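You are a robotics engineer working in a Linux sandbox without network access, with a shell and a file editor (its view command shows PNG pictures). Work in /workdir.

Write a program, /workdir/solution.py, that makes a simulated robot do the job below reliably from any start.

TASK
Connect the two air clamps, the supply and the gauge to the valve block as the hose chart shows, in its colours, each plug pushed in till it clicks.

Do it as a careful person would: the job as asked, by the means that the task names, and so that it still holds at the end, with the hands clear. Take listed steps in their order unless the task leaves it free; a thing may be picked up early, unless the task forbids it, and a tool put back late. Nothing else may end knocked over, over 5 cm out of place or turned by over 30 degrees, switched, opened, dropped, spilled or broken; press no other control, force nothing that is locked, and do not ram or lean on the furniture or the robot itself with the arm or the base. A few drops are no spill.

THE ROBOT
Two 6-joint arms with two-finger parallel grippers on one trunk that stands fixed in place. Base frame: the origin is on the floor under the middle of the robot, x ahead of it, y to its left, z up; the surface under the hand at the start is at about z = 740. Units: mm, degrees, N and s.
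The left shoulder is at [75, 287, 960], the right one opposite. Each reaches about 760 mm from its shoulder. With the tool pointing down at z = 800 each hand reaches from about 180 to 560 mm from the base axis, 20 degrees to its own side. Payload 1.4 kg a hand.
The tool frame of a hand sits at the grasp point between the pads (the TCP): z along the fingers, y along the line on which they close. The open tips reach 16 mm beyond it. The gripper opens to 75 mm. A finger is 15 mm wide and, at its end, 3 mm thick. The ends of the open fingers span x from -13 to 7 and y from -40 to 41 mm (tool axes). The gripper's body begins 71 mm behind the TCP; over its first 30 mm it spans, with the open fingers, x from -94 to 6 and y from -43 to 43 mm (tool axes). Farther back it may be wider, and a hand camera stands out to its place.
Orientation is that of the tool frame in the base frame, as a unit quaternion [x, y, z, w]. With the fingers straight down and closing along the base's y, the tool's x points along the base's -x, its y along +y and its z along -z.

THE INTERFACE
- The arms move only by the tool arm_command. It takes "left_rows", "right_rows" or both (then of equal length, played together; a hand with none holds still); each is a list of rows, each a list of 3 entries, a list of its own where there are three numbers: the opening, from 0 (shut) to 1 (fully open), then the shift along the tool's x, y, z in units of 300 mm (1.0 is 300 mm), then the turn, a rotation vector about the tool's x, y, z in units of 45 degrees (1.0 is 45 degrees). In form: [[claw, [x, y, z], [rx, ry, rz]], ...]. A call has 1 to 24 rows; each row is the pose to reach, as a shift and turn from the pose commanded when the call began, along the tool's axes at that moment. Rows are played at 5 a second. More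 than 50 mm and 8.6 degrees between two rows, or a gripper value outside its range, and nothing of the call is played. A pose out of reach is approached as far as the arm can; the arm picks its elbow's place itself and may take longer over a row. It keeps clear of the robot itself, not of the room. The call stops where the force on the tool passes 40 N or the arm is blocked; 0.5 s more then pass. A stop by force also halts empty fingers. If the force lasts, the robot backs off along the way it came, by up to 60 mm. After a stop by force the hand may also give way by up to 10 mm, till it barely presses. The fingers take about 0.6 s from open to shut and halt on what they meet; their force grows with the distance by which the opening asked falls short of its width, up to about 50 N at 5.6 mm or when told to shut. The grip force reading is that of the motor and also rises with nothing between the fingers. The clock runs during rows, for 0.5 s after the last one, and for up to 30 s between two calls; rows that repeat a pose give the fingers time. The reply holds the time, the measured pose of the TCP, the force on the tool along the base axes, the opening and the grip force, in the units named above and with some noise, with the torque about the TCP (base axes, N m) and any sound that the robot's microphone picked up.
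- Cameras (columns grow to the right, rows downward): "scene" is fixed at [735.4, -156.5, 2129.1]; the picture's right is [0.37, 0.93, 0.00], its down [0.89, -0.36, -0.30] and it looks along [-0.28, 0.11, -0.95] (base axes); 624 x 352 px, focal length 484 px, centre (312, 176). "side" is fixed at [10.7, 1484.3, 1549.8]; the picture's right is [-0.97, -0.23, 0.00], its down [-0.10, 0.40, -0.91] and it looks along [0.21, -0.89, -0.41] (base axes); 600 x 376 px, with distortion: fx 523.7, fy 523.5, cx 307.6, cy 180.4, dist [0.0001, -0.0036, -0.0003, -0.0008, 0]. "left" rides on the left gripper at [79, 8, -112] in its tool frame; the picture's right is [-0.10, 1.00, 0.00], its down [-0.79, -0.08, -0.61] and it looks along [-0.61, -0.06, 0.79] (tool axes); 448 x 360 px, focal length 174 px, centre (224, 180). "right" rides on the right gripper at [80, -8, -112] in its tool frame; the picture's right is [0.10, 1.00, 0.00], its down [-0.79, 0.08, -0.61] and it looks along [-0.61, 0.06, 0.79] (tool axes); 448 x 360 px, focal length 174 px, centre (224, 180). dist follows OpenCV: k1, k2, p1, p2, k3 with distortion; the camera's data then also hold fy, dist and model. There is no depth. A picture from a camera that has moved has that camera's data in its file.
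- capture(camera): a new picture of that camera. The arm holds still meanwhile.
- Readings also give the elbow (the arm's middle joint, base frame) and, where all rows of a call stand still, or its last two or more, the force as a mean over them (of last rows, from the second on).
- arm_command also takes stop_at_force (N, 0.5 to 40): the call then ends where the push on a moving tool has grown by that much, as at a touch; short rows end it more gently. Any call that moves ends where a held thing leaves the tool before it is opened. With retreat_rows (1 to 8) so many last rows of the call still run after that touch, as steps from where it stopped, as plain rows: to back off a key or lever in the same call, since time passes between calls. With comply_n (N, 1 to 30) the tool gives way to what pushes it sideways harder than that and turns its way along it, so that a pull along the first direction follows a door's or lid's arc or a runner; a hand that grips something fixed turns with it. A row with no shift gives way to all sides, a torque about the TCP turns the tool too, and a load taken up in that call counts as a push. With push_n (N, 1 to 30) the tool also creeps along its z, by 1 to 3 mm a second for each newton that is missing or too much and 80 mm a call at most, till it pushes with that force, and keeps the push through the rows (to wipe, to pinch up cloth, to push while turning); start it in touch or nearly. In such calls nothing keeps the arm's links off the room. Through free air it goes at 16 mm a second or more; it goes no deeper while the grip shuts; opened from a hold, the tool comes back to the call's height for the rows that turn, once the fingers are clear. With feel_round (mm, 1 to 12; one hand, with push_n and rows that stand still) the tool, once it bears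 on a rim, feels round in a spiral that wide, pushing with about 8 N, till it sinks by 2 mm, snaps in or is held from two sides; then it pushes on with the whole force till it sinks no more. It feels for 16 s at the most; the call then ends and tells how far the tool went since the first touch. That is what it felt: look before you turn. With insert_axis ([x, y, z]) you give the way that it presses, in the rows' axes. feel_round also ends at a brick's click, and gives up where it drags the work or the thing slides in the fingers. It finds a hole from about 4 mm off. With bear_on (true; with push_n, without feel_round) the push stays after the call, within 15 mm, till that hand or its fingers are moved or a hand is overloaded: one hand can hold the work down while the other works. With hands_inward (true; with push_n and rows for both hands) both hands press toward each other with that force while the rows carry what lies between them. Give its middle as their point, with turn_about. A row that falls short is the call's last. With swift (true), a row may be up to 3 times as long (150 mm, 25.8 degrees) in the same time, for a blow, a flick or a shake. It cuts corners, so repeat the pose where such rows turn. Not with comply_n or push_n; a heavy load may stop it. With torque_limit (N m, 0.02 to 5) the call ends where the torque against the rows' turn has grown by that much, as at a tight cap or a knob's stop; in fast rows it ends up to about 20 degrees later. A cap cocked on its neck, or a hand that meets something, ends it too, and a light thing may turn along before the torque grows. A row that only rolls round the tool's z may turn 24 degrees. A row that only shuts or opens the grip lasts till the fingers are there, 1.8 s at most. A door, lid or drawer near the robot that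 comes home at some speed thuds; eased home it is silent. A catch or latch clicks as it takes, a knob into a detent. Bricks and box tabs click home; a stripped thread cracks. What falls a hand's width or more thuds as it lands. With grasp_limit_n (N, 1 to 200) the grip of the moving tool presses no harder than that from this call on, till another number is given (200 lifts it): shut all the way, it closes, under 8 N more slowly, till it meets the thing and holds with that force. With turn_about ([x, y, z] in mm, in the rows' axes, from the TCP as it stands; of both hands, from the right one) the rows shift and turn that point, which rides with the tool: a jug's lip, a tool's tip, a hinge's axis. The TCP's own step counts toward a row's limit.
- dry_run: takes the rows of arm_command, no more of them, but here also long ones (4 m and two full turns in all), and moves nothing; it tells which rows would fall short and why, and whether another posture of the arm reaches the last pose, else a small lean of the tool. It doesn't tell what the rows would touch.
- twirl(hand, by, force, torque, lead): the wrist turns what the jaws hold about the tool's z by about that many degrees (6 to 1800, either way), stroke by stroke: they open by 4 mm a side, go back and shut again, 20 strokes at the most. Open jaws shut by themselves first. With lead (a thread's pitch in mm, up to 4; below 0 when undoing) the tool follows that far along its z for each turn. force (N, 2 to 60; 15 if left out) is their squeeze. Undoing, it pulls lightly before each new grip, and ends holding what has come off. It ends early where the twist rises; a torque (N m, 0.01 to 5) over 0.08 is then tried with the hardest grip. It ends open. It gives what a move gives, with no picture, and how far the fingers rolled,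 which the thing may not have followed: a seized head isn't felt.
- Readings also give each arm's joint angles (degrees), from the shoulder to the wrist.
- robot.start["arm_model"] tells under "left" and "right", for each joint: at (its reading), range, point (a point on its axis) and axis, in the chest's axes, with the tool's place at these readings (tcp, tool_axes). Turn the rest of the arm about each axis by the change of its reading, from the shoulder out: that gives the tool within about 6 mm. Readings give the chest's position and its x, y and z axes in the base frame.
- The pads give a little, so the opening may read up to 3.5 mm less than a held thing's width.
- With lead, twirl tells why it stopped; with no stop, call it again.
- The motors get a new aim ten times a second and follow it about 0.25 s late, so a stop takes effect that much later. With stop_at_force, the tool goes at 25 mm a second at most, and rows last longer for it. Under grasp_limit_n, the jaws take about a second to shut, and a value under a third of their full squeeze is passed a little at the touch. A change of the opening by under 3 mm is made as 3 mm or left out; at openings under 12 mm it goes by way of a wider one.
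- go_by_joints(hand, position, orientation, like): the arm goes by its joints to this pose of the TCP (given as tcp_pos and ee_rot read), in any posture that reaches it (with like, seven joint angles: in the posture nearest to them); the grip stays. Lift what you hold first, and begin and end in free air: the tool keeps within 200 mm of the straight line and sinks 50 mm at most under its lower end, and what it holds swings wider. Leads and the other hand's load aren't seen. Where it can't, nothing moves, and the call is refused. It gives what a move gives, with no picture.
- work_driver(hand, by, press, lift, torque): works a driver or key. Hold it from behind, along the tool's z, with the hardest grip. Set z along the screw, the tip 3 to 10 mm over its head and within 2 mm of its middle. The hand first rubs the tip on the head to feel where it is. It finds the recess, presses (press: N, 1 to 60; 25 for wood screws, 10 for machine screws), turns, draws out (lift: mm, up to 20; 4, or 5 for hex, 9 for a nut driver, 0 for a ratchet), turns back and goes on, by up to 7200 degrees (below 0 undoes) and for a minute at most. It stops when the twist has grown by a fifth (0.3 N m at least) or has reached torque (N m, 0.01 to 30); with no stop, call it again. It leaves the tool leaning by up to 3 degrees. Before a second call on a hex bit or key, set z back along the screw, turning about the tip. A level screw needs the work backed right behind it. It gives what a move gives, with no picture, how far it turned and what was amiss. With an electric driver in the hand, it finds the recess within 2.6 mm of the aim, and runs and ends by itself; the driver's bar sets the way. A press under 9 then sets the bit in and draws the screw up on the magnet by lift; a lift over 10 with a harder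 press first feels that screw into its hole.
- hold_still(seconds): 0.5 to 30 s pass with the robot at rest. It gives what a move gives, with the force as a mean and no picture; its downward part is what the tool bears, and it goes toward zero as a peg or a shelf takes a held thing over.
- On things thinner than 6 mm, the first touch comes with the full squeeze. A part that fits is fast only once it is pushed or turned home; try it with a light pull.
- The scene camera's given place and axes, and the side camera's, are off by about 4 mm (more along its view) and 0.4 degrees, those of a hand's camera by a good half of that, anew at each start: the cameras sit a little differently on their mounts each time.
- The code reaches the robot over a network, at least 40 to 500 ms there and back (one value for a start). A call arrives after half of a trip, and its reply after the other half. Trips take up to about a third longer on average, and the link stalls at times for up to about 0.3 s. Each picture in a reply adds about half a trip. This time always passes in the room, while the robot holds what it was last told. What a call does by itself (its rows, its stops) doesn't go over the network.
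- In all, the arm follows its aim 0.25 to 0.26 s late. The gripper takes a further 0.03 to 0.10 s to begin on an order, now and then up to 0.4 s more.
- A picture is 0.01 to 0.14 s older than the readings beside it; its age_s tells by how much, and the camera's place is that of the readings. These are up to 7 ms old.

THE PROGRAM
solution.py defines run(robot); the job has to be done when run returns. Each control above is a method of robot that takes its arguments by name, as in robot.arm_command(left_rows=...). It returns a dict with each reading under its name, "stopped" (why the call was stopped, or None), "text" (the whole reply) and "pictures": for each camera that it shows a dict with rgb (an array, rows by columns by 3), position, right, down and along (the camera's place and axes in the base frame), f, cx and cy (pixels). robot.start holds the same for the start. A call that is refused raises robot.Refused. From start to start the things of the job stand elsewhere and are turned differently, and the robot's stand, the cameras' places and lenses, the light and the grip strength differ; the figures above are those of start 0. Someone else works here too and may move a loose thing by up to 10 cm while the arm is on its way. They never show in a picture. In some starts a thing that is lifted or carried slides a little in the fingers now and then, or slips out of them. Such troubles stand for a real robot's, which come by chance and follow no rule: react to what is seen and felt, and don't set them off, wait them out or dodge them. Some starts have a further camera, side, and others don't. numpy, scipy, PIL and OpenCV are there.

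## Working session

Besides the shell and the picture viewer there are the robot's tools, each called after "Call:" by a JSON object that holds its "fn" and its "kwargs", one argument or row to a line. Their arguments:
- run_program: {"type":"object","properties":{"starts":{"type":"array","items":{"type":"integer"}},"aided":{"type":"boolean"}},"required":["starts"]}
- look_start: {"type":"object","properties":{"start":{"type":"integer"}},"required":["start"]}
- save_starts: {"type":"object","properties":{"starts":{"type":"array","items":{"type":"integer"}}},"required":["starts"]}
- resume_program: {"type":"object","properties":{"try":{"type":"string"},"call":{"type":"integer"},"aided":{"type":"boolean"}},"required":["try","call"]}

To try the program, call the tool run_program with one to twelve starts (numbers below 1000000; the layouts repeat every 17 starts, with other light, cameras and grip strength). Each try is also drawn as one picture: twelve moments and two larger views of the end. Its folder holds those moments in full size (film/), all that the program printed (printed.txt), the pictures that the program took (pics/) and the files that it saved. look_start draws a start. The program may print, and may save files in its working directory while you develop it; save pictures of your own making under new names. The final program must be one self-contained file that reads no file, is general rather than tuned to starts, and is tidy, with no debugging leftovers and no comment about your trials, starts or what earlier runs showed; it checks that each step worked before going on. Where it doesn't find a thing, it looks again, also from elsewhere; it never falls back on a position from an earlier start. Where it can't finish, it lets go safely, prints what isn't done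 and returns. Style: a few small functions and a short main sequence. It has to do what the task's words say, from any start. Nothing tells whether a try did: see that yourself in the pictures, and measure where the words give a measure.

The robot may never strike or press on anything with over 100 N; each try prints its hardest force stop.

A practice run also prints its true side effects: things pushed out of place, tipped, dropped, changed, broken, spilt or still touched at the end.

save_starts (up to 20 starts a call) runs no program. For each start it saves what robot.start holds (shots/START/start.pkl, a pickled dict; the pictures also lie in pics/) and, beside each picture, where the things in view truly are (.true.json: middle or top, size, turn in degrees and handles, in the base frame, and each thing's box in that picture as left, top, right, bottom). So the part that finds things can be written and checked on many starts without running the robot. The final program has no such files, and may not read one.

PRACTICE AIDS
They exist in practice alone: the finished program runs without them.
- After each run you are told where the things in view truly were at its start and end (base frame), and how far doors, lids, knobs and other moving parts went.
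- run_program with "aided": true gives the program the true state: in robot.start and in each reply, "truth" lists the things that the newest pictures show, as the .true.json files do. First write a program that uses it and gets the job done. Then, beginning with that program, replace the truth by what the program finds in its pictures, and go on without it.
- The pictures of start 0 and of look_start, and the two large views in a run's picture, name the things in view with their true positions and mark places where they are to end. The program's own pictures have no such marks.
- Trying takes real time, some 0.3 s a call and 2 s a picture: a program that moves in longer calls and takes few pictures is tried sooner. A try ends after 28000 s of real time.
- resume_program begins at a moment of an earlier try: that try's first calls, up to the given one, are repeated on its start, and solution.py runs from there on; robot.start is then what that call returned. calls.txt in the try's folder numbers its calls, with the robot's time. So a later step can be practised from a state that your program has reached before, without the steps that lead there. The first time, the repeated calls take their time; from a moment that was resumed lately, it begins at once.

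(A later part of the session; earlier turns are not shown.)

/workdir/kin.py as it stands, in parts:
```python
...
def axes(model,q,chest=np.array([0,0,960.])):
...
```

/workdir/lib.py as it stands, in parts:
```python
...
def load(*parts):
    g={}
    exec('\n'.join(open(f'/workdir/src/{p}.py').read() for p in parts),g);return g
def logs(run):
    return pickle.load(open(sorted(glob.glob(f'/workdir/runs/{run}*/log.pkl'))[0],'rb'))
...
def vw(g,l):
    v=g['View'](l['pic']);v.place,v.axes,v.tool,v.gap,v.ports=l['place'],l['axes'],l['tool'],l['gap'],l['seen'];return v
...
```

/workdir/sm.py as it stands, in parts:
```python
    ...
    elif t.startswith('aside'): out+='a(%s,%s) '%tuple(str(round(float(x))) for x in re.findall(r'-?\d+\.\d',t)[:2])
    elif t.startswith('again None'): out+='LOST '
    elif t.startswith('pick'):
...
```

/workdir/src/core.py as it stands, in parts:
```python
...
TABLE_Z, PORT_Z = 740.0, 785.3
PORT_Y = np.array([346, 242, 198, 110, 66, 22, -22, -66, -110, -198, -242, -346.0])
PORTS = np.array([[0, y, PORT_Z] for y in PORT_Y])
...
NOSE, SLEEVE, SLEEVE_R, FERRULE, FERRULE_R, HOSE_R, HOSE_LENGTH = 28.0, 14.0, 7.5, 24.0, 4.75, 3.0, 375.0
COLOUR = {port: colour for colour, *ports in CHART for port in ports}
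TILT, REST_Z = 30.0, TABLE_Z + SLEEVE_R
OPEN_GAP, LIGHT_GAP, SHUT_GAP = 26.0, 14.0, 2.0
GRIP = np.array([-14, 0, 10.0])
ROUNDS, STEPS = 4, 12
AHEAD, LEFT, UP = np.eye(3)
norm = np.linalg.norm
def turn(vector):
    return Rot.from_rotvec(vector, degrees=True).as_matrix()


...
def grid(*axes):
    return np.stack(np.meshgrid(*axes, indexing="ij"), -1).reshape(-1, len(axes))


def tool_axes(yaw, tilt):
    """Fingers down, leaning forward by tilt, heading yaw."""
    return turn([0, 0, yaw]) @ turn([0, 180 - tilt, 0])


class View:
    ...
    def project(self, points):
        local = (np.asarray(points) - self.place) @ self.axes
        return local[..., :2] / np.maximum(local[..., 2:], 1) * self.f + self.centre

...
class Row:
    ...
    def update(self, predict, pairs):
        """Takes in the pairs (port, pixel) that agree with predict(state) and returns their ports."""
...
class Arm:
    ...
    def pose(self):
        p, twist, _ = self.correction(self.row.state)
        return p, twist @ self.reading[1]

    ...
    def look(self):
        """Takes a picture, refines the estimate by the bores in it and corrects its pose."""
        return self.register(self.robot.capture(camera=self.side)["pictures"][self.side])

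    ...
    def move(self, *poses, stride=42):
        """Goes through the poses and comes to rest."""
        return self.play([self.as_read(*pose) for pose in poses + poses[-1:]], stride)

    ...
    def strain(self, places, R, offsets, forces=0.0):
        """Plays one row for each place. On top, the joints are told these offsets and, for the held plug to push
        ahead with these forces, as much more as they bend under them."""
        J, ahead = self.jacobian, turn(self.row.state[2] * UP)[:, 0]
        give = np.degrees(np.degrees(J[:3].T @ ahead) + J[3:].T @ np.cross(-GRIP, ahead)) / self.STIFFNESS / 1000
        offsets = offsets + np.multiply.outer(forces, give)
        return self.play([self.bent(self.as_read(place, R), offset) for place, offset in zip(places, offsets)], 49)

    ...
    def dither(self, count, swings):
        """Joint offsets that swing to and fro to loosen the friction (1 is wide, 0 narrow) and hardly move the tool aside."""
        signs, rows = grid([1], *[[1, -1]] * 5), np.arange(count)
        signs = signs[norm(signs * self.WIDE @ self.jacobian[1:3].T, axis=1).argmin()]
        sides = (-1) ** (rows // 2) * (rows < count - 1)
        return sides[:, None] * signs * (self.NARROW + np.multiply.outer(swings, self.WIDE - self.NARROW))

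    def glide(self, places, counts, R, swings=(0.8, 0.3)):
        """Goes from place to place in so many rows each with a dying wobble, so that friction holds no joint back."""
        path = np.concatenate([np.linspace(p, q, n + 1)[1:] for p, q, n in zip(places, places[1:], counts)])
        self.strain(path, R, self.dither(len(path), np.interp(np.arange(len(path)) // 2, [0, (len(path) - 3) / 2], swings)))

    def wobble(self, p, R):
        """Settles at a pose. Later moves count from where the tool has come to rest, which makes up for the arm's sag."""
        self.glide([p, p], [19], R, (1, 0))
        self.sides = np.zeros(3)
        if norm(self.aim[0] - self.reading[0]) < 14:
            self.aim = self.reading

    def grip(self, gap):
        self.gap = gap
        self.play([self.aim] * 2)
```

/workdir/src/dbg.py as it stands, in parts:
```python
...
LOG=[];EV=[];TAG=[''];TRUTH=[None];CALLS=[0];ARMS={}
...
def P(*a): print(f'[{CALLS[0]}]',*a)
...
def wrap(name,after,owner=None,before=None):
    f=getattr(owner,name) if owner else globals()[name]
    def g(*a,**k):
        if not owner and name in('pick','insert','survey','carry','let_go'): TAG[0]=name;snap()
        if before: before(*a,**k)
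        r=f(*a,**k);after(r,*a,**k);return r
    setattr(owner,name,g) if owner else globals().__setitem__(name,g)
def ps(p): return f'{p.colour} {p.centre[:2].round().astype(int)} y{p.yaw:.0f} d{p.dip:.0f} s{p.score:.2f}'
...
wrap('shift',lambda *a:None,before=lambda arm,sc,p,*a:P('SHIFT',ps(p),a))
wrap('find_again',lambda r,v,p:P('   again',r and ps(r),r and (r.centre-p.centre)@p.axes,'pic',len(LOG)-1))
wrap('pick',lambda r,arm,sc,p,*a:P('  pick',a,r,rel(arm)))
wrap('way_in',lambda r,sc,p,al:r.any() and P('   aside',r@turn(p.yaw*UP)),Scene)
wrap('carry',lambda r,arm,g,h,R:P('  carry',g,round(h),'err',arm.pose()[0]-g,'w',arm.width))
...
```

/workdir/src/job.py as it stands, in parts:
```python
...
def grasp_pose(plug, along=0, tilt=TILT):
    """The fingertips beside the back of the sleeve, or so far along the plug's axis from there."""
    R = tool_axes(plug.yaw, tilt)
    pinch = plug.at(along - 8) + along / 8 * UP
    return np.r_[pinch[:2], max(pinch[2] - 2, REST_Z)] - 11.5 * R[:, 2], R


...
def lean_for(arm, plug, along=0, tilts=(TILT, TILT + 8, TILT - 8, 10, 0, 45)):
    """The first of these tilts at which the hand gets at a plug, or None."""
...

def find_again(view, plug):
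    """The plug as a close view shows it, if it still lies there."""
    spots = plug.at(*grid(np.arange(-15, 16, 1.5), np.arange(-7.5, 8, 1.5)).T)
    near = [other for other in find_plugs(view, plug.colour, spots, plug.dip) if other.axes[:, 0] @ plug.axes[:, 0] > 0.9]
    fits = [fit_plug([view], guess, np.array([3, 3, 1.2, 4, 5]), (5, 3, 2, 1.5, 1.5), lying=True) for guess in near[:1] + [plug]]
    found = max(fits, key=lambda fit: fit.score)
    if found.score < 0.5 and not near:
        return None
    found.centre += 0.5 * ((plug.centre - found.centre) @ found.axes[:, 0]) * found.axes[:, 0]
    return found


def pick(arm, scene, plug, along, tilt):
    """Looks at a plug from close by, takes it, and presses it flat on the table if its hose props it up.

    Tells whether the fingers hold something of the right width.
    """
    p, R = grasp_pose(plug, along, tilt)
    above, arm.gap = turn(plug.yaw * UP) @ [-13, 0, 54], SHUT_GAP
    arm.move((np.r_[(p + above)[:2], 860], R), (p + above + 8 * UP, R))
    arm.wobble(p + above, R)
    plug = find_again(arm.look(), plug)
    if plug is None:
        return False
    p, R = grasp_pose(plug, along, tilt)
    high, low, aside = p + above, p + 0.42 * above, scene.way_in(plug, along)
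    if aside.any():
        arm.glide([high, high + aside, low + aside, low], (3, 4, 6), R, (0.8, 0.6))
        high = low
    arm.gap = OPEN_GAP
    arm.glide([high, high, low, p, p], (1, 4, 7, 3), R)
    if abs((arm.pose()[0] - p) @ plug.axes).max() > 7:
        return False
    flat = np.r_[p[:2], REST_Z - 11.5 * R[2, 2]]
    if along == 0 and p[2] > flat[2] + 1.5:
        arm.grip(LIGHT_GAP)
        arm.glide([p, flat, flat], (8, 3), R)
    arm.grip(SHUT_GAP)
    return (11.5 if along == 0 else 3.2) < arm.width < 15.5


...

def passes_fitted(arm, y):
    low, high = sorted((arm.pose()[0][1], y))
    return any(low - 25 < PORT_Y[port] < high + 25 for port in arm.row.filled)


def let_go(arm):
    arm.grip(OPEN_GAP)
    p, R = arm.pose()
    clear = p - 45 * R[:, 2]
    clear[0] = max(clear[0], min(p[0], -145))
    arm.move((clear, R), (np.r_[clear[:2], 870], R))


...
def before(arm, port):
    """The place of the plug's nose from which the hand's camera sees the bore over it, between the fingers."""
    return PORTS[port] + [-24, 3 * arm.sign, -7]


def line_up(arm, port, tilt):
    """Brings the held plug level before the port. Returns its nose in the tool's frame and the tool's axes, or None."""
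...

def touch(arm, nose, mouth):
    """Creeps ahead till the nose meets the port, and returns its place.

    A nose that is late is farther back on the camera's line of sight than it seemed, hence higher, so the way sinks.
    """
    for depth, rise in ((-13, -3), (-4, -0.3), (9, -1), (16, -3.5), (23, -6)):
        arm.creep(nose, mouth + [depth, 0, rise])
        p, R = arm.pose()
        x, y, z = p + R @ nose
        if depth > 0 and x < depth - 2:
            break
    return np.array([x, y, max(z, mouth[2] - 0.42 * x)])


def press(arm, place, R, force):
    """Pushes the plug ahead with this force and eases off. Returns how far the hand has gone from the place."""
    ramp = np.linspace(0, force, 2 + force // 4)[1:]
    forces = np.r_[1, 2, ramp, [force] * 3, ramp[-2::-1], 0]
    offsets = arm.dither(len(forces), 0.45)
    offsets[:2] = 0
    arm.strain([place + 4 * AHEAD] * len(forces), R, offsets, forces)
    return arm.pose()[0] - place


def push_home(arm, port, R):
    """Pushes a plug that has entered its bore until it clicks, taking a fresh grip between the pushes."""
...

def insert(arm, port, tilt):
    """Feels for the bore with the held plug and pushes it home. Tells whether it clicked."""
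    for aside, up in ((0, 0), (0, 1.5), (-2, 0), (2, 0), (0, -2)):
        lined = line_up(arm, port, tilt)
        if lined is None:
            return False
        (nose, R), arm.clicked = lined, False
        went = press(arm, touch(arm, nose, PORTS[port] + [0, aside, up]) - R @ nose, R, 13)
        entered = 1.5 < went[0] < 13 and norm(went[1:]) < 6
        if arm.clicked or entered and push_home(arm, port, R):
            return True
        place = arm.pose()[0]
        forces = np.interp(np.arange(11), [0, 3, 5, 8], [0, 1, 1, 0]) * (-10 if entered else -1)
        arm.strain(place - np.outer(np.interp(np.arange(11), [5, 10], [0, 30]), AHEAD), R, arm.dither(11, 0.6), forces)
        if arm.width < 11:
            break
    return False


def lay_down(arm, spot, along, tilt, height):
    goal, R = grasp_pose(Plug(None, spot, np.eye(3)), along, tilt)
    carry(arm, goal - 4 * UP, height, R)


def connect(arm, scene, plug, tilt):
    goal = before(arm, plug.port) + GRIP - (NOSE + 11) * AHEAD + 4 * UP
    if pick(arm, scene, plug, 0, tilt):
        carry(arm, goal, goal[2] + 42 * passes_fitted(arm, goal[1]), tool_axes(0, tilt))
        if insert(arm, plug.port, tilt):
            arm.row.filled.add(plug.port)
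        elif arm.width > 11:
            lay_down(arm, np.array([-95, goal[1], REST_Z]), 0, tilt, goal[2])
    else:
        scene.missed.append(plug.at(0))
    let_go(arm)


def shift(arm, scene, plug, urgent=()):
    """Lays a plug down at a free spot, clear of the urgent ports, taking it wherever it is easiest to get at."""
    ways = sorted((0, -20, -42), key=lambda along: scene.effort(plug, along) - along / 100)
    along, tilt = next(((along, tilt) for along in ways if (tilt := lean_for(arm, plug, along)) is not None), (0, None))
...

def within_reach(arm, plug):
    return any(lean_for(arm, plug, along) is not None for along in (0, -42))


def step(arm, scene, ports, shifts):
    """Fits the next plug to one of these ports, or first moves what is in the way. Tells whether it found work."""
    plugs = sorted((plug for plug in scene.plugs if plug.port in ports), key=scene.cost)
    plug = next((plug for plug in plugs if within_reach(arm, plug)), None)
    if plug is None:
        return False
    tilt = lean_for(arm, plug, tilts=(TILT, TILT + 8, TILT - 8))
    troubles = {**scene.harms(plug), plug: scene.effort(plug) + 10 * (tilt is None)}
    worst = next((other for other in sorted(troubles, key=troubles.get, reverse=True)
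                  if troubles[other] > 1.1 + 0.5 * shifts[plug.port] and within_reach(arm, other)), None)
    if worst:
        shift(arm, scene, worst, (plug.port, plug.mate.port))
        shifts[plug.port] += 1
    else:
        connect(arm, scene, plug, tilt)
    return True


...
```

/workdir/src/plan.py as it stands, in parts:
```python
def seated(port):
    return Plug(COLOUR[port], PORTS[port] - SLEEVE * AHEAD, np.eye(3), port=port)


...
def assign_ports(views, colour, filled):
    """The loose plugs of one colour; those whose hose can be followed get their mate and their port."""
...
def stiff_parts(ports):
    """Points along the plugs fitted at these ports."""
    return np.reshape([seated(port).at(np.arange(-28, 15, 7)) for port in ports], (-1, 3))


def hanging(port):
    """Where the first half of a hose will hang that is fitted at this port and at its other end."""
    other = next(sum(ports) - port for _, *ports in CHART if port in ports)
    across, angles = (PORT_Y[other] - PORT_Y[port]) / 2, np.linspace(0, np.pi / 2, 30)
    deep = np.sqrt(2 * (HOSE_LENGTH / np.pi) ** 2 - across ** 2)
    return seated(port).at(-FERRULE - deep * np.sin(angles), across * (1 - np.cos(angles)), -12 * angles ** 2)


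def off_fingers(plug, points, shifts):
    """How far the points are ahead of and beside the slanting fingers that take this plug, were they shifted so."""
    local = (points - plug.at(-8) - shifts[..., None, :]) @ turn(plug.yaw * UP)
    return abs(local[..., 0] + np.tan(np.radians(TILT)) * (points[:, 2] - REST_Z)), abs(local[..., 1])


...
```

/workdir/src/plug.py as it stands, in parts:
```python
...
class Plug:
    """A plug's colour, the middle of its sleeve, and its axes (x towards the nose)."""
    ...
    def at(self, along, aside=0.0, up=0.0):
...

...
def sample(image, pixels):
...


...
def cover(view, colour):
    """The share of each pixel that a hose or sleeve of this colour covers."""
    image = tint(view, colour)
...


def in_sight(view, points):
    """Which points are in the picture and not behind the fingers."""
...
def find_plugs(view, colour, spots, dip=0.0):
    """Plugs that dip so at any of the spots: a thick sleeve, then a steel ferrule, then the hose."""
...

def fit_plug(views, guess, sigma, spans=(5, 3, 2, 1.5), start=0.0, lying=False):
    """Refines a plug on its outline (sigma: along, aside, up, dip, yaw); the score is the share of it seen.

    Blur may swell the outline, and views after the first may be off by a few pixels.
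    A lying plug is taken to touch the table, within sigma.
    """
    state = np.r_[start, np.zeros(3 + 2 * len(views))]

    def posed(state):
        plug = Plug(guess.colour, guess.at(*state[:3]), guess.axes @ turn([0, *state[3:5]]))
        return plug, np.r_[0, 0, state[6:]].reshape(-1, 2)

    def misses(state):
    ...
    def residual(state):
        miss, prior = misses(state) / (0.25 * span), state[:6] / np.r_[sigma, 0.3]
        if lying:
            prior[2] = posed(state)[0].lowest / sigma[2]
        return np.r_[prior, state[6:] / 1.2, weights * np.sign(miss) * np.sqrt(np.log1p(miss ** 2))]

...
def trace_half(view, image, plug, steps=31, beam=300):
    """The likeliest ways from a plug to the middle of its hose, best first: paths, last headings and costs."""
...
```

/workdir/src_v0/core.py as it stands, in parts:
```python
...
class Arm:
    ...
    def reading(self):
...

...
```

View /workdir/v.png

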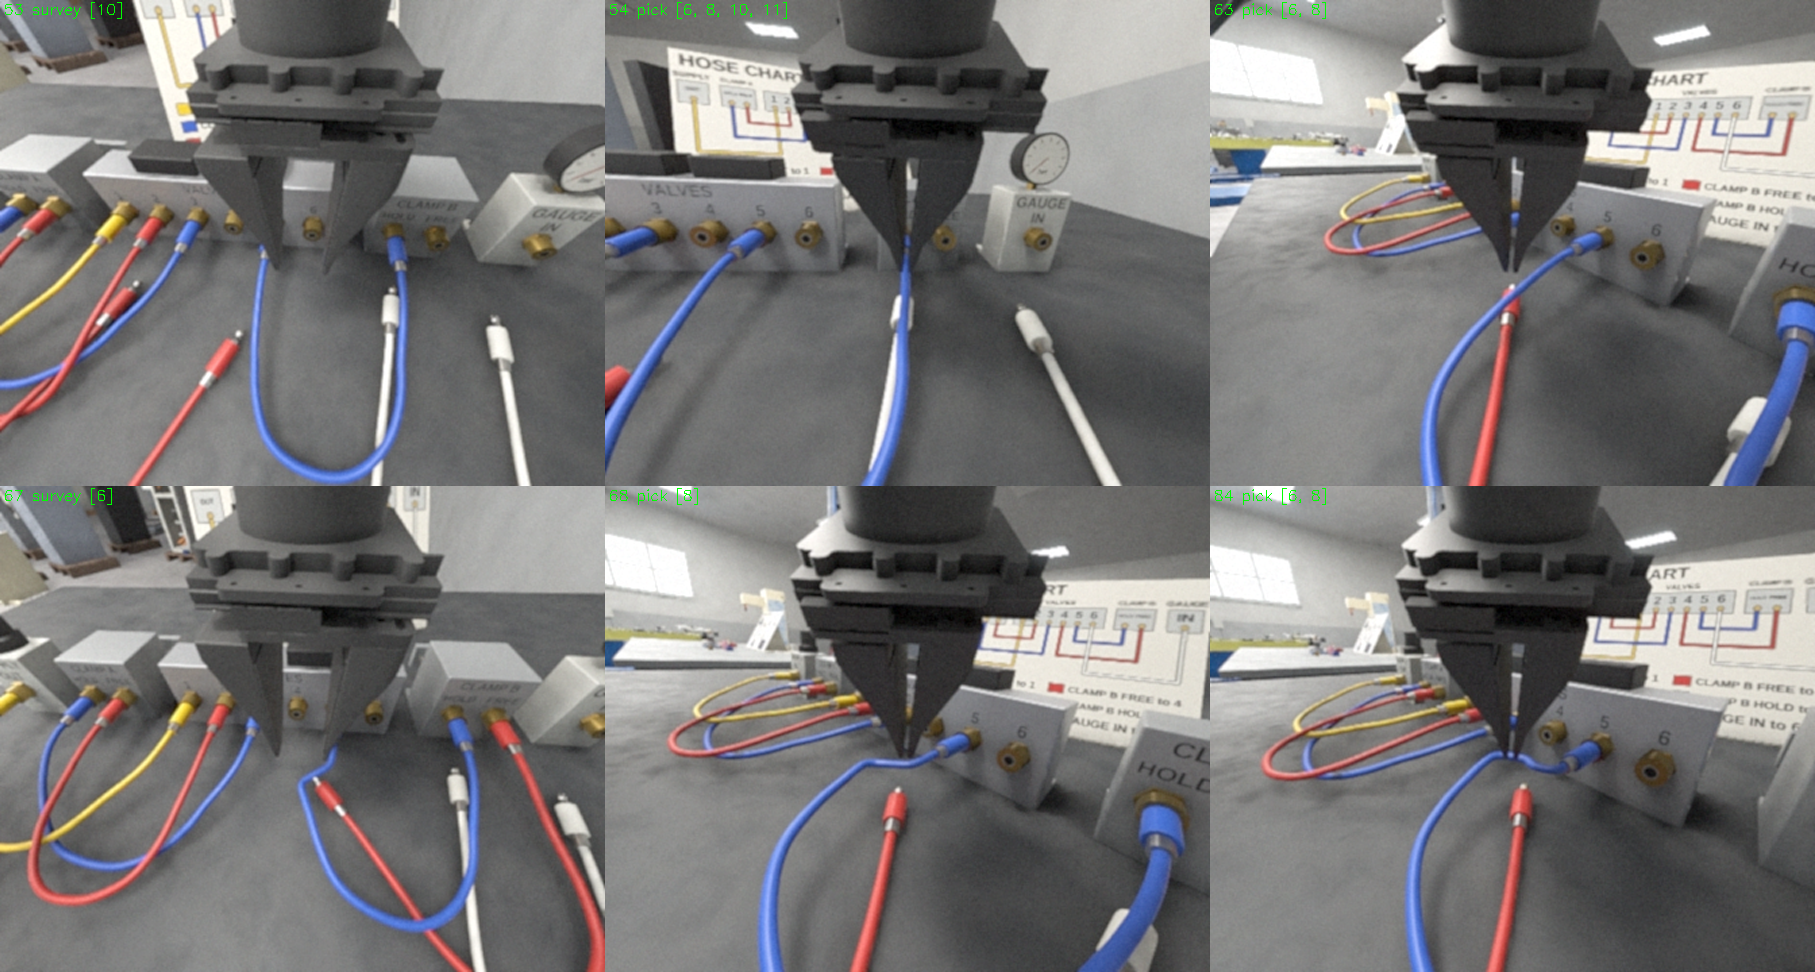

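```bash
cd /workdir
python3 - <<'E'
s=open('src/core.py').read()
s=s.replace("if norm(self.aim[0] - self.reading[0]) < 14:","if norm(self.aim[0] - self.reading[0]) < 22:")
open('src/core.py','w').write(s)
s=open('src/plan.py').read()
s=s[:s.index("def off_fingers(")]+'''def lying(centre, yaw=0.0):
    return Plug(None, np.r_[centre[:2], REST_Z], turn(yaw * UP))


def dragged(plug, port, filled):
    """Roughly where a plug will lie once the other end of its hose is fitted at that port."""
    x, y, side = *plug.centre[:2], np.sign(PORT_Y[plug.port] - PORT_Y[port])
    crosses = any(0 < side * (PORT_Y[other] - PORT_Y[port]) < side * (y - PORT_Y[port]) for other in filled)
    apart = np.clip(side * (y - PORT_Y[port]), 90, 200 if crosses else 235)
    x = max(x, np.interp(apart, [90, 160], [-35, -140]))
    return lying([x, PORT_Y[port] + side * apart], side * (apart - 110) / 2)


def off_plug(plug, points, shifts):
    """The points' places along and beside a plug that is shifted so, and where its slanting fingers pass their heights."""
    local = (points - plug.centre - shifts[..., None, :]) @ turn(plug.yaw * UP)
    return local[..., 0], abs(local[..., 1]), -8 - np.tan(np.radians(TILT)) * (points[:, 2] - plug.centre[2])


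def cramp(plug, points, room, shifts=np.zeros(3)):
    """How much the points (0 to 1) are in the way of fingers that take this plug and need so much room to each side."""
    along, beside, fingers = off_plug(plug, points, shifts)
    return (np.clip((22 - abs(along - fingers)) / 10, 0, 1) * np.clip((room - beside) / 12, 0, 1)).max(-1, initial=0)


def burden(plug, ports, hoses, shifts=np.zeros(3)):
    """How badly a plug is buried under the plugs fitted at these ports and under raised hoses."""
    return cramp(plug, stiff_parts(ports), 44, shifts) + cramp(plug, hoses, 32, shifts)


class Scene:
    """What one survey shows: the loose plugs and the raised hoses of the fitted ones."""

    def __init__(self, views, filled, missed):
        self.views, self.filled, self.missed = views, filled, missed
        colours = sorted(set(COLOUR.values()))
        self.covers = [np.max([cover(view, colour) for colour in colours], axis=0) for view in views]
        self.plugs = [plug for colour in colours for plug in assign_ports(views, colour, filled)]
        halves = [trace_half(views[0], cover(views[0], COLOUR[port]), seated(port), beam=100)[0][0] for port in filled]
        self.hoses = np.concatenate([stiff_parts(filled), *halves])

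    def effort(self, plug, along=0):
        """How hard it is to take a plug so far along its axis: what hangs above, what lies beside it, earlier misses."""
        feet = plug.at(*grid(np.arange(-14, 7, 3) + along, [-16, -14, -12, 12, 14, 16], [-3]).T)
        slants = [abs((view.place - plug.centre) @ plug.axes[:, 1]) / (view.place[2] - TABLE_Z)
                  + norm(view.place - plug.centre) / 500 - 3 * in_sight(view, feet).mean() for view in self.views]
        k = np.argmin(slants)
        beside = np.mean(sample(self.covers[k], self.views[k].project(feet)) > 0.5)
        misses = sum(norm(spot - plug.at(along)) < 12 for spot in self.missed)
        return burden(plug, self.filled, self.hoses, along * plug.axes[:, 0]) + beside + 0.7 * misses

    def risk(self, plug, port):
        """How badly a plug is likely to be buried once the other end of its hose is fitted at that port."""
        return burden(dragged(plug, port, self.filled), self.filled, self.hoses, np.outer([-14, 0, 14], LEFT)).mean()

    def harms(self, plug):
        """For each other loose plug, how badly it will be buried by fitting this one and its mate."""
        ports = {plug.port, plug.mate.port} - self.filled
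        hoses = np.concatenate([hanging(port) for port in ports])
        harms = {other: burden(other, ports, hoses) for other in self.plugs if other not in (plug, plug.mate)}
        return harms | ({plug.mate: self.risk(plug.mate, plug.port)} if len(ports) == 2 else {})

    def cost(self, plug):
        """A begun hose comes first, then a wide one. An end is best led away from its mate, lest it push that forward."""
        if plug.mate.port in self.filled:
            return self.effort(plug) - 9
        span = PORT_Y[plug.port] - PORT_Y[plug.mate.port]
        apart = (PORT_Y[plug.port] - plug.mate.centre[1]) * np.sign(span)
        harms = self.harms(plug)
        return (np.clip((150 - apart) / 70, 0, 3) + self.effort(plug) + harms[plug.mate] + 0.5 * sum(harms.values())
                - abs(span) / 100)

    def way_out(self, plug, along=0):
        """The shift that takes fingers and plug from under the raised hoses and the ports, best towards its own port."""
        shifts = grid(np.arange(-75, 46, 5), np.arange(-48, 49, 3), [0])
        ahead, beside, fingers = off_plug(plug, self.hoses, shifts)
        fingers = fingers + along
        room = np.minimum(np.hypot(np.maximum(abs(ahead - fingers) - 9, 0), np.maximum(beside - 5, 0)) - 17,
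                          np.hypot(ahead - np.clip(ahead, fingers, NOSE), beside) - 16).min(1, initial=0)
        homeward = 0 if plug.port is None else np.sign(PORT_Y[plug.port] - plug.centre[1])
        return shifts[np.argmin(norm(shifts, axis=1) - 0.3 * homeward * shifts[:, 1] - 4 * room
                                + 4 * np.maximum(plug.at(NOSE)[0] + shifts[:, 0] + 30, 0))]

    def free_spots(self, plug, urgent):
        """Places to lay a plug down, best first: off other plugs, and clear of hoses now and later."""
        level, own = lying([0, 0]), {plug.port, plug.mate and plug.mate.port}
        shifts = grid([-110, -80], plug.centre[1] + np.arange(-132, 133, 6), [0])
        costs = (2 * cramp(level, self.hoses, 38, shifts) + abs(shifts[:, 1] - plug.centre[1]) / 200
                 + (norm((shifts - plug.centre)[:, :2], axis=1) < 20) + (shifts[:, 0] < -100) / 8)
        for port in set(range(len(PORTS))) - self.filled - own:
            costs += (1.5 if port in urgent else 0.3) * cramp(level, hanging(port), 38, shifts)
        for other in self.plugs:
            if other is not plug:
                gaps = abs(shifts[:, None] - other.at(np.arange(-25, 30, 10)))
                costs += 2 * (np.clip((34 - gaps[..., 1]) / 10, 0, 1) * (gaps[..., 0] < 38)).max(1)
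        if plug.port is not None:
            target, side = PORT_Y[plug.port], np.sign(PORT_Y[plug.port] - PORT_Y[plug.mate.port])
            apart = side * (shifts[:, 1] - plug.mate.centre[1])
            costs += abs(shifts[:, 1] - target) / 400 + abs(apart - np.clip(apart, 60, 200)) / 40
            costs += np.maximum(-np.sign(target) * shifts[:, 1], 0) / 100
        return [lying(shift) for shift in shifts[np.argsort(costs)]]
'''
open('src/plan.py','w').write(s)

s=open('src/job.py').read()
a=s.index("def pick(");b=s.index("def passes_fitted(")
s=s[:a]+'''def straddle(arm, p, R, above, aside):
    """Comes down aside with shut fingers, slides over the plug, which nudges raised hoses away, opens and goes down.

    Returns how far the aim had to lie off to hold the hand in place.
    """
    low, lean = p + 0.42 * above, np.zeros(3)
    arm.glide([p + above, p + above + aside, low + aside, low], (3, 4, 6) if aside.any() else (0, 4, 0), R, (0.8, 0.6))
    arm.gap = OPEN_GAP
    for _ in range(3):
        arm.glide([low + lean] * 2, [9], R, (0.7, 0.1))
        miss = (low - arm.pose()[0]) * [1, 1, 0]
        if norm(miss) < 3:
            break
        lean += miss
    arm.glide([low + lean, p + lean, p + lean], (8, 3), R, (0.7, 0.3))
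    return lean


def pick(arm, scene, plug, along, tilt):
    """Takes a plug, presses it flat on the table if its hose props it up, and draws it out from under what is above.

    Tells whether the fingers hold something of the right width.
    """
    p, R = grasp_pose(plug, along, tilt)
    above, arm.gap = turn(plug.yaw * UP) @ [-13, 0, 54], SHUT_GAP
    arm.move((np.r_[(p + above)[:2], 860], R), (p + above + 8 * UP, R))
    arm.wobble(p + above, R)
    if not find_again(arm.look(), plug):
        return False
    (p, R), out = grasp_pose(plug, along, tilt), scene.way_out(plug, along)
    lean = straddle(arm, p, R, above, out * (cramp(plug, scene.hoses, 25, along * plug.axes[:, 0]) > 0.1))
    if any(abs((arm.pose()[0] - p) @ turn(plug.yaw * UP)) > [8, 12, 7]):
        return False
    flat = np.r_[p[:2], REST_Z - 11.5 * R[2, 2]]
    if along == 0 and p[2] > flat[2] + 1.5:
        arm.grip(LIGHT_GAP)
        arm.glide([p + lean, flat + lean, flat + lean], (8, 3), R)
        p = flat
    arm.grip(SHUT_GAP)
    if not (11.5 if along == 0 else 3.2) < arm.width < 15.5:
        return False
    arm.move((p + out + 6 * UP, R), stride=12)
    return True


def carry(arm, goal, height, axes):
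    """Lifts the held plug so high and brings the hand down on the goal."""
    p, R = arm.pose()
    arm.move((np.r_[p[:2], height], R), (np.r_[min(goal[0], -85), goal[1], height], axes), (goal, axes), stride=20)


'''+s[b:]
a=s.index("def find_again(");b=s.index("def straddle(")
s=s[:a]+'''def find_again(view, plug):
    """Corrects a plug's pose by a close view. Tells whether it still lies there."""
    spots = plug.at(*grid(np.arange(-15, 16, 1.5), np.arange(-7.5, 8, 1.5)).T)
    near = [other for other in find_plugs(view, plug.colour, spots, plug.dip) if other.axes[:, 0] @ plug.axes[:, 0] > 0.9]
    fits = [fit_plug([view], guess, np.array([3, 3, 1.2, 4, 5]), (5, 3, 2, 1.5, 1.5), lying=True) for guess in near[:1] + [plug]]
    found = max(fits, key=lambda fit: fit.score)
    if found.score < 0.5 and not near:
        return False
    plug.centre = found.centre + 0.5 * ((plug.centre - found.centre) @ found.axes[:, 0]) * found.axes[:, 0]
    plug.axes = found.axes
    return True


'''+s[b:]
a=s.index("def touch(");b=s.index("def press(")
s=s[:a]+'''def touch(arm, nose, mouth):
    """Creeps ahead till the nose meets the port, and returns its place, or None if something holds it back before.

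    A nose that is late is farther back on the camera's line of sight than it seemed, hence higher, so the way sinks.
    """
    def creep(depth, rise):
        arm.creep(nose, mouth + [depth, 0, rise])
        p, R = arm.pose()
        return p + R @ nose - mouth - [depth, 0, rise]

    creep(-13, -3)
    if not any(norm(creep(-5 + k, -0.3) * [0.5, 1, 1]) < 2.2 + k for k in range(3)):
        return None
    for depth, rise in ((9, -1), (16, -3.5), (23, -6)):
        x, y, z = creep(depth, rise) + [depth, 0, rise]
        if x < depth - 2:
            break
    return mouth + [x, y, max(z, -0.42 * x - 1)]


'''+s[b:]
a=s.index("def insert(");b=s.index("def within_reach(")
s=s[:a]+'''def insert(arm, port, tilt):
    """Feels for the bore with the held plug and pushes it home. Tells whether it clicked."""
    for aside, up in ((0, 0), (0, 1.5), (-2, 0), (2, 0), (0, -2)):
        lined = line_up(arm, port, tilt)
        place = touch(arm, lined[0], PORTS[port] + [0, aside, up]) if lined else None
        if place is None:
            break
        (nose, R), arm.clicked = lined, False
        went = press(arm, place - R @ nose, R, 13)
        entered = 1.5 < went[0] < 13 and norm(went[1:]) < 6
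        if arm.clicked or entered and push_home(arm, port, R):
            return True
        forces = np.interp(np.arange(11), [0, 3, 5, 8], [0, 1, 1, 0]) * (-10 if entered else -1)
        arm.strain(arm.pose()[0] - np.outer(np.interp(np.arange(11), [5, 10], [0, 30]), AHEAD), R, arm.dither(11, 0.6), forces)
        if arm.width < 11:
            break
    return False


def connect(arm, scene, plug, tilt):
    """Takes a plug to its port and pushes it home, or else lays it down before the port."""
    waiting = Plug(plug.colour, before(arm, plug.port) - (NOSE + 11) * AHEAD + 4 * UP, np.eye(3))
    goal, R = waiting.centre + GRIP + scene.way_out(waiting), tool_axes(0, tilt)
    if pick(arm, scene, plug, 0, tilt):
        carry(arm, goal, goal[2] + 42 * passes_fitted(arm, goal[1]), R)
        if insert(arm, plug.port, tilt):
            arm.row.filled.add(plug.port)
        elif arm.width > 11:
            arm.move((goal - 30 * AHEAD, R), (goal - [30, 0, 38], R), stride=15)
    else:
        scene.missed.append(plug.at(0))
    let_go(arm)


def shift(arm, scene, plug, urgent=()):
    """Lays a plug down at a free spot, clear of the urgent ports, taking it wherever it is easiest to get at."""
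    ways = sorted((0, -20, -42, -64), key=lambda along: scene.effort(plug, along) - along / 120)
    along, tilt = next(((along, tilt) for along in ways if (tilt := lean_for(arm, plug, along)) is not None), (0, None))
    spot = next((spot for spot in scene.free_spots(plug, urgent)[:30] if lean_for(arm, spot, tilts=[TILT])), None)
    if spot and tilt is not None and pick(arm, scene, plug, along, tilt):
        goal, R = grasp_pose(spot, along, tilt)
        carry(arm, goal - 4 * UP, 832 if passes_fitted(arm, goal[1]) else goal[2] + 25, R)
    else:
        scene.missed.append(plug.at(along))
    let_go(arm)


'''+s[b:]
s=s.replace("troubles = {**scene.harms(plug), plug: scene.effort(plug) + 10 * (tilt is None)}","troubles = scene.harms(plug) | {plug: scene.effort(plug) - 0.9 + 10 * (tilt is None)}")
s=s.replace("troubles[other] > 1.1 + 0.5 * shifts[plug.port]","troubles[other] > 0.5 + 0.2 * shifts[plug.port] ** 2")
s=s.replace("ROUNDS, STEPS","ROUNDS, STEPS")
open('src/job.py','w').write(s)
s=open('src/core.py').read()
s=s.replace("ROUNDS, STEPS = 4, 12","ROUNDS, STEPS = 3, 16")
open('src/core.py','w').write(s)
s=open('src/dbg.py').read()
s=s.replace("wrap('way_in',lambda r,sc,p,al:r.any() and P('   aside',r@turn(p.yaw*UP)),Scene)","wrap('straddle',lambda r,arm,p,R,ab,a:P('   aside',a,'lean',r) if a.any() or r.any() else 0)\nwrap('way_out',lambda r,sc,p,al=0:r.any() and P('   out' if p.centre[2]<775 else '   lane',r),Scene)")
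s=s.replace("wrap('find_again',lambda r,v,p:P('   again',r and ps(r),r and (r.centre-p.centre)@p.axes,'pic',len(LOG)-1))","wrap('find_again',lambda r,v,p:P('   again',ps(p) if r else None,'pic',len(LOG)-1))")
open('src/dbg.py','w').write(s)
s=open('sm.py').read()
s=s.replace("    elif t.startswith('again None')","    elif t.startswith('lane'): out+='LANE(%s,%s) '%tuple(str(round(float(x))) for x in re.findall(r'-?\\d+(?:\\.\\d)?',t)[:2])\n    elif t.startswith('again None')").replace("re.findall(r'-?\\d+\\.\\d',t)[:2])\n    elif t.startswith('lane')","re.findall(r'-?\\d+(?:\\.\\d)?',t)[:2])\n    elif t.startswith('lane')")
open('sm.py','w').write(s)
E
grep -n "lying" src/*.py | cut -c1-140; sed -i 's/lying=False/grounded=False/; s/if lying:/if grounded:/; s/A lying plug is taken/A grounded plug is taken/' src/plug.py; sed -i 's/lying=True/grounded=True/' src/plan.py src/job.py
cat > t13.py <<'E'
from lib import *
g=load('core','plug','plan');globals().update({k:g[k] for k in g if not k.startswith('__')})
L=logs(sys.argv[1])
for k in map(int,sys.argv[2:]):
    V=[vw(g,l) for l in L[k:k+3]];fill=set(L[k+2]['filled']);sg=1 if L[k]['side']=='left' else -1
    sc=Scene(V,fill,[]);print('--',k,sorted(fill))
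    for p in sorted(sc.plugs,key=lambda p:-p.centre[1]):
        if sg*p.centre[1]>-100:
            h={} if p.port is None or sg*PORT_Y[p.port]<0 else sc.harms(p)
            print(f'  {p.colour:6}{p.centre[:2].round().astype(int)} y{p.yaw:.0f} d{p.dip:.0f} ->{p.port} e{sc.effort(p):.2f}','' if not h else f'c{sc.cost(p):.2f}',' '.join(f'{o.colour[0]}{o.centre[1]:.0f}:{v:.1f}>{sc.free_spots(o,(p.port,p.mate.port))[0].centre[:2].round().astype(int)}' for o,v in h.items() if v>.3),'out',sc.way_out(p)[:2].round())
E
./mk.sh core plug plan job dbg; python3 t13.py 048 8 18 28 41 51 60 65; python3 t13.py 047 4 15 25; python3 t13.py 044 4 61
```

```text
src/job.py:58:    fits = [fit_plug([view], guess, np.array([3, 3, 1.2, 4, 5]), (5, 3, 2, 1.5, 1.5), lying=True) for guess in near[:1] + [plu
src/plan.py:17:            plug = fit_plug([view, *others], guess, np.array([4, 4, 1.5, 10, 8]), (4, 3, 2, 1.5), lying=True)
src/plan.py:70:def lying(centre, yaw=0.0):
src/plan.py:80:    return lying([x, PORT_Y[port] + side * apart], side * (apart - 110) / 2)
src/plan.py:155:        level, own = lying([0, 0]), {plug.port, plug.mate and plug.mate.port}
src/plan.py:170:        return [lying(shift) for shift in shifts[np.argsort(costs)]]
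src/plug.py:131:def fit_plug(views, guess, sigma, spans=(5, 3, 2, 1.5), start=0.0, lying=False):
src/plug.py:135:    A lying plug is taken to touch the table, within sigma.
src/plug.py:150:        if lying:
-- 8 []
  yellow[-136  300] y7 d0 ->0 e0.00 c-2.26  out [0 0]
  yellow[-124  203] y7 d-1 ->3 e0.00 c-2.36  out [0 0]
  blue  [-45 173] y-3 d-0 ->1 e0.00 c-1.35 r51:0.4>[-110    9] r113:0.3>[-80 113] y203:1.0>[-110  149] out [-15   6]
  red   [-119  113] y9 d4 ->2 e0.00 c0.16 b77:1.0>[-80  17] b173:1.0>[-80 245] y203:1.0>[-80 233] out [0 0]
  blue  [-50  77] y-2 d-1 ->5 e0.00 c-1.35 r51:0.4>[-110    9] r113:0.3>[-80 113] y203:1.0>[-110  149] out [-10  -3]
  red   [-135   51] y9 d3 ->6 e0.00   out [0 0]
  red   [-108   15] y6 d0 ->4 e0.00 c1.64 b77:1.0>[-80  17] b173:1.0>[-80 245] y203:1.0>[-80 233] out [0 0]
  red   [-119  -42] y8 d2 ->10 e0.14   out [0 0]
-- 18 [0, 3]
  blue  [-45 173] y-3 d-1 ->1 e0.00 c-0.99 r51:0.4>[-110    9] r113:0.3>[-110  113] b77:0.6>[-80  17] out [-15   6]
  red   [-118  113] y9 d3 ->2 e0.00 c-0.34 b173:1.0>[-80 233] b77:1.0>[-80  17] out [-5 -6]
  blue  [-50  77] y-2 d-1 ->5 e0.00 c-1.75 r51:0.4>[-110    9] r113:0.3>[-110  113] out [-10  -3]
  red   [-136   51] y9 d3 ->6 e0.00   out [0 0]
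  red   [-108   15] y6 d1 ->4 e0.00 c1.21 b173:1.0>[-80 233] b77:1.0>[-80  17] out [0 0]
  red   [-119  -42] y9 d0 ->10 e0.14   out [0 0]
-- 28 [0, 1, 3, 5]
  red   [-99  77] y-6 d6 ->2 e1.00 c0.46 r15:0.5>[-80  -3] out [5 6]
  red   [-136   52] y4 d14 ->6 e0.95   out [-10 -18]
  red   [-109   15] y7 d3 ->4 e0.00 c0.84  out [ 0 -3]
  red   [-120  -42] y8 d3 ->10 e0.14   out [0 0]
-- 41 [0, 1, 2, 3, 4, 5]
  red   [-81  83] y-13 d1 ->6 e2.00 c2.19 b-229:1.0>[-110 -253] out [0 9]
  blue  [-121   80] y-48 d-14 ->None e1.45   out [ 0 30]
  red   [-121  -40] y-21 d4 ->10 e0.00 c-1.70 b-229:1.0>[-110 -253] out [0 0]
  blue  [ -57 -149] y-12 d0 ->7 e0.00 c-0.82 w-199:1.0>[ -80 -109] out [0 0]
  white [ -60 -199] y-9 d-0 ->8 e0.00 c-1.88 b-149:1.0>[-80 -83] out [0 0]
  blue  [ -66 -229] y-5 d-0 ->9 e0.00 c0.62 w-199:1.0>[ -80 -109] out [0 0]
  white [ -82 -293] y-12 d0 ->11 e0.00 c-1.84 b-149:1.0>[-80 -83] out [0 0]
-- 51 [0, 1, 2, 3, 4, 5, 7, 9]
  red   [-81  81] y-14 d2 ->6 e2.00 c1.68  out [ 5 12]
  red   [-120  -40] y-23 d-1 ->10 e0.00 c-0.70 r81:1.0>[-110   15] out [0 0]
  white [ -60 -196] y-10 d1 ->8 e1.50 c-0.86  out [ 0 27]
  white [ -81 -291] y-12 d0 ->11 e0.00 c-1.22 w-196:0.8>[ -80 -148] out [0 0]
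-- 60 [0, 1, 2, 3, 4, 5, 7, 9, 10]
  red   [-93 -55] y44 d3 ->6 e1.14 c-7.86  out [-10  27]
  white [ -59 -195] y-16 d25 ->8 e1.33 c-0.50 w-291:0.3>[ -80 -315] out [ 0 24]
  white [ -82 -291] y-12 d1 ->11 e0.00 c-0.89 w-195:1.0>[ -80 -147] out [0 0]
-- 65 [0, 1, 2, 3, 4, 5, 7, 9, 10]
  red   [-78 -64] y40 d1 ->6 e0.00 c-9.00  out [-25 -18]
  white [ -60 -197] y-10 d0 ->8 e1.29 c-0.55 w-291:0.4>[ -80 -315] out [ 0 30]
  white [ -82 -291] y-12 d1 ->11 e0.00 c-0.84 w-197:1.0>[ -80 -137] out [0 0]
-- 4 []
  yellow[-102  411] y36 d2 ->0 e0.00 c0.14 b161:1.0>[-80 185] out [0 0]
  yellow[-49 336] y38 d1 ->3 e0.00 c-1.86 b161:1.0>[-80 185] out [-5 -3]
  blue  [-107  252] y-22 d2 ->1 e0.00 c-1.21  out [0 0]
  blue  [-139  161] y-21 d1 ->5 e0.00 c-2.20  out [0 0]
  red   [-127   13] y7 d1 ->2 e0.00 c-0.82 b161:1.0>[-80 143] out [0 0]
  red   [-38 -31] y2 d-0 ->6 e0.00   out [-20   6]
  red   [-111  -68] y9 d4 ->4 e0.29 c2.36 b161:1.0>[-80 143] out [0 0]
-- 15 [1, 5]
  yellow[-141  371] y65 d4 ->0 e0.00 c1.14 y332:1.0>[-80 308] out [0 0]
  yellow[-63 332] y70 d3 ->3 e0.00 c-2.36  out [0 0]
  red   [-128   14] y6 d2 ->2 e0.00 c-1.11  out [0 0]
  red   [-38 -31] y2 d-1 ->6 e0.00   out [-20   6]
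  red   [-111  -68] y9 d4 ->4 e0.29 c1.85  out [0 0]
-- 25 [1, 2, 4, 5]
  yellow[-141  372] y64 d3 ->0 e0.00 c1.20 y332:1.1>[-80 308] out [0 0]
  yellow[-63 332] y70 d3 ->3 e0.00 c-2.36  out [0 0]
  red   [-38 -30] y-1 d1 ->6 e0.00   out [-20   6]
-- 4 []
  yellow[-139  406] y33 d0 ->0 e0.00 c0.00 b161:0.6>[-80 185] out [0 0]
  yellow[-106  337] y41 d5 ->3 e0.00 c-2.01 b161:0.6>[-80 185] out [0 0]
  blue  [-77 252] y-4 d0 ->1 e0.00 c-0.45 r1:1.1>[-80 -11] r26:0.3>[-80  86] out [0 0]
  blue  [-77 161] y-2 d0 ->5 e0.00 c-1.44 r1:1.1>[-80 -11] r26:0.3>[-80  86] out [0 0]
  red   [-118  120] y4 d1 ->2 e0.00 c-1.10 b161:0.4>[-80 185] out [0 0]
  red   [-111   26] y5 d-2 ->4 e0.45 c0.72 b161:0.4>[-80 185] out [0 0]
  blue  [-148    4] y36 d6 ->7 e0.17   out [0 0]
  red   [-35   1] y-7 d1 ->6 e0.00   out [-25  -9]
  red   [-39 -96] y-7 d0 ->10 e0.12   out [-20  -6]
-- 61 [0, 1, 2, 4, 5]
  red   [-67  -6] y-6 d-2 ->6 e0.00 c-0.46 w-229:1.0>[-110 -259] out [0 0]
  blue  [-177   -9] y40 d4 ->7 e0.14 c0.43 r-85:1.0>[ -80 -115] w-229:0.5>[-110 -253] out [0 0]
  red   [-58 -85] y0 d2 ->10 e0.00 c-1.70 w-229:1.0>[-110 -259] out [0 0]
  blue  [ -90 -155] y11 d2 ->9 e0.00 c-0.59 r-85:1.0>[ -80 -115] w-229:0.5>[-110 -253] out [0 0]
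  white [ -49 -229] y-12 d1 ->8 e0.00 c-1.79 b-155:1.0>[ -80 -185] out [-10   3]
  white [ -78 -321] y-12 d2 ->11 e0.00 c-1.32 b-155:1.0>[ -80 -185] out [0 0]
```

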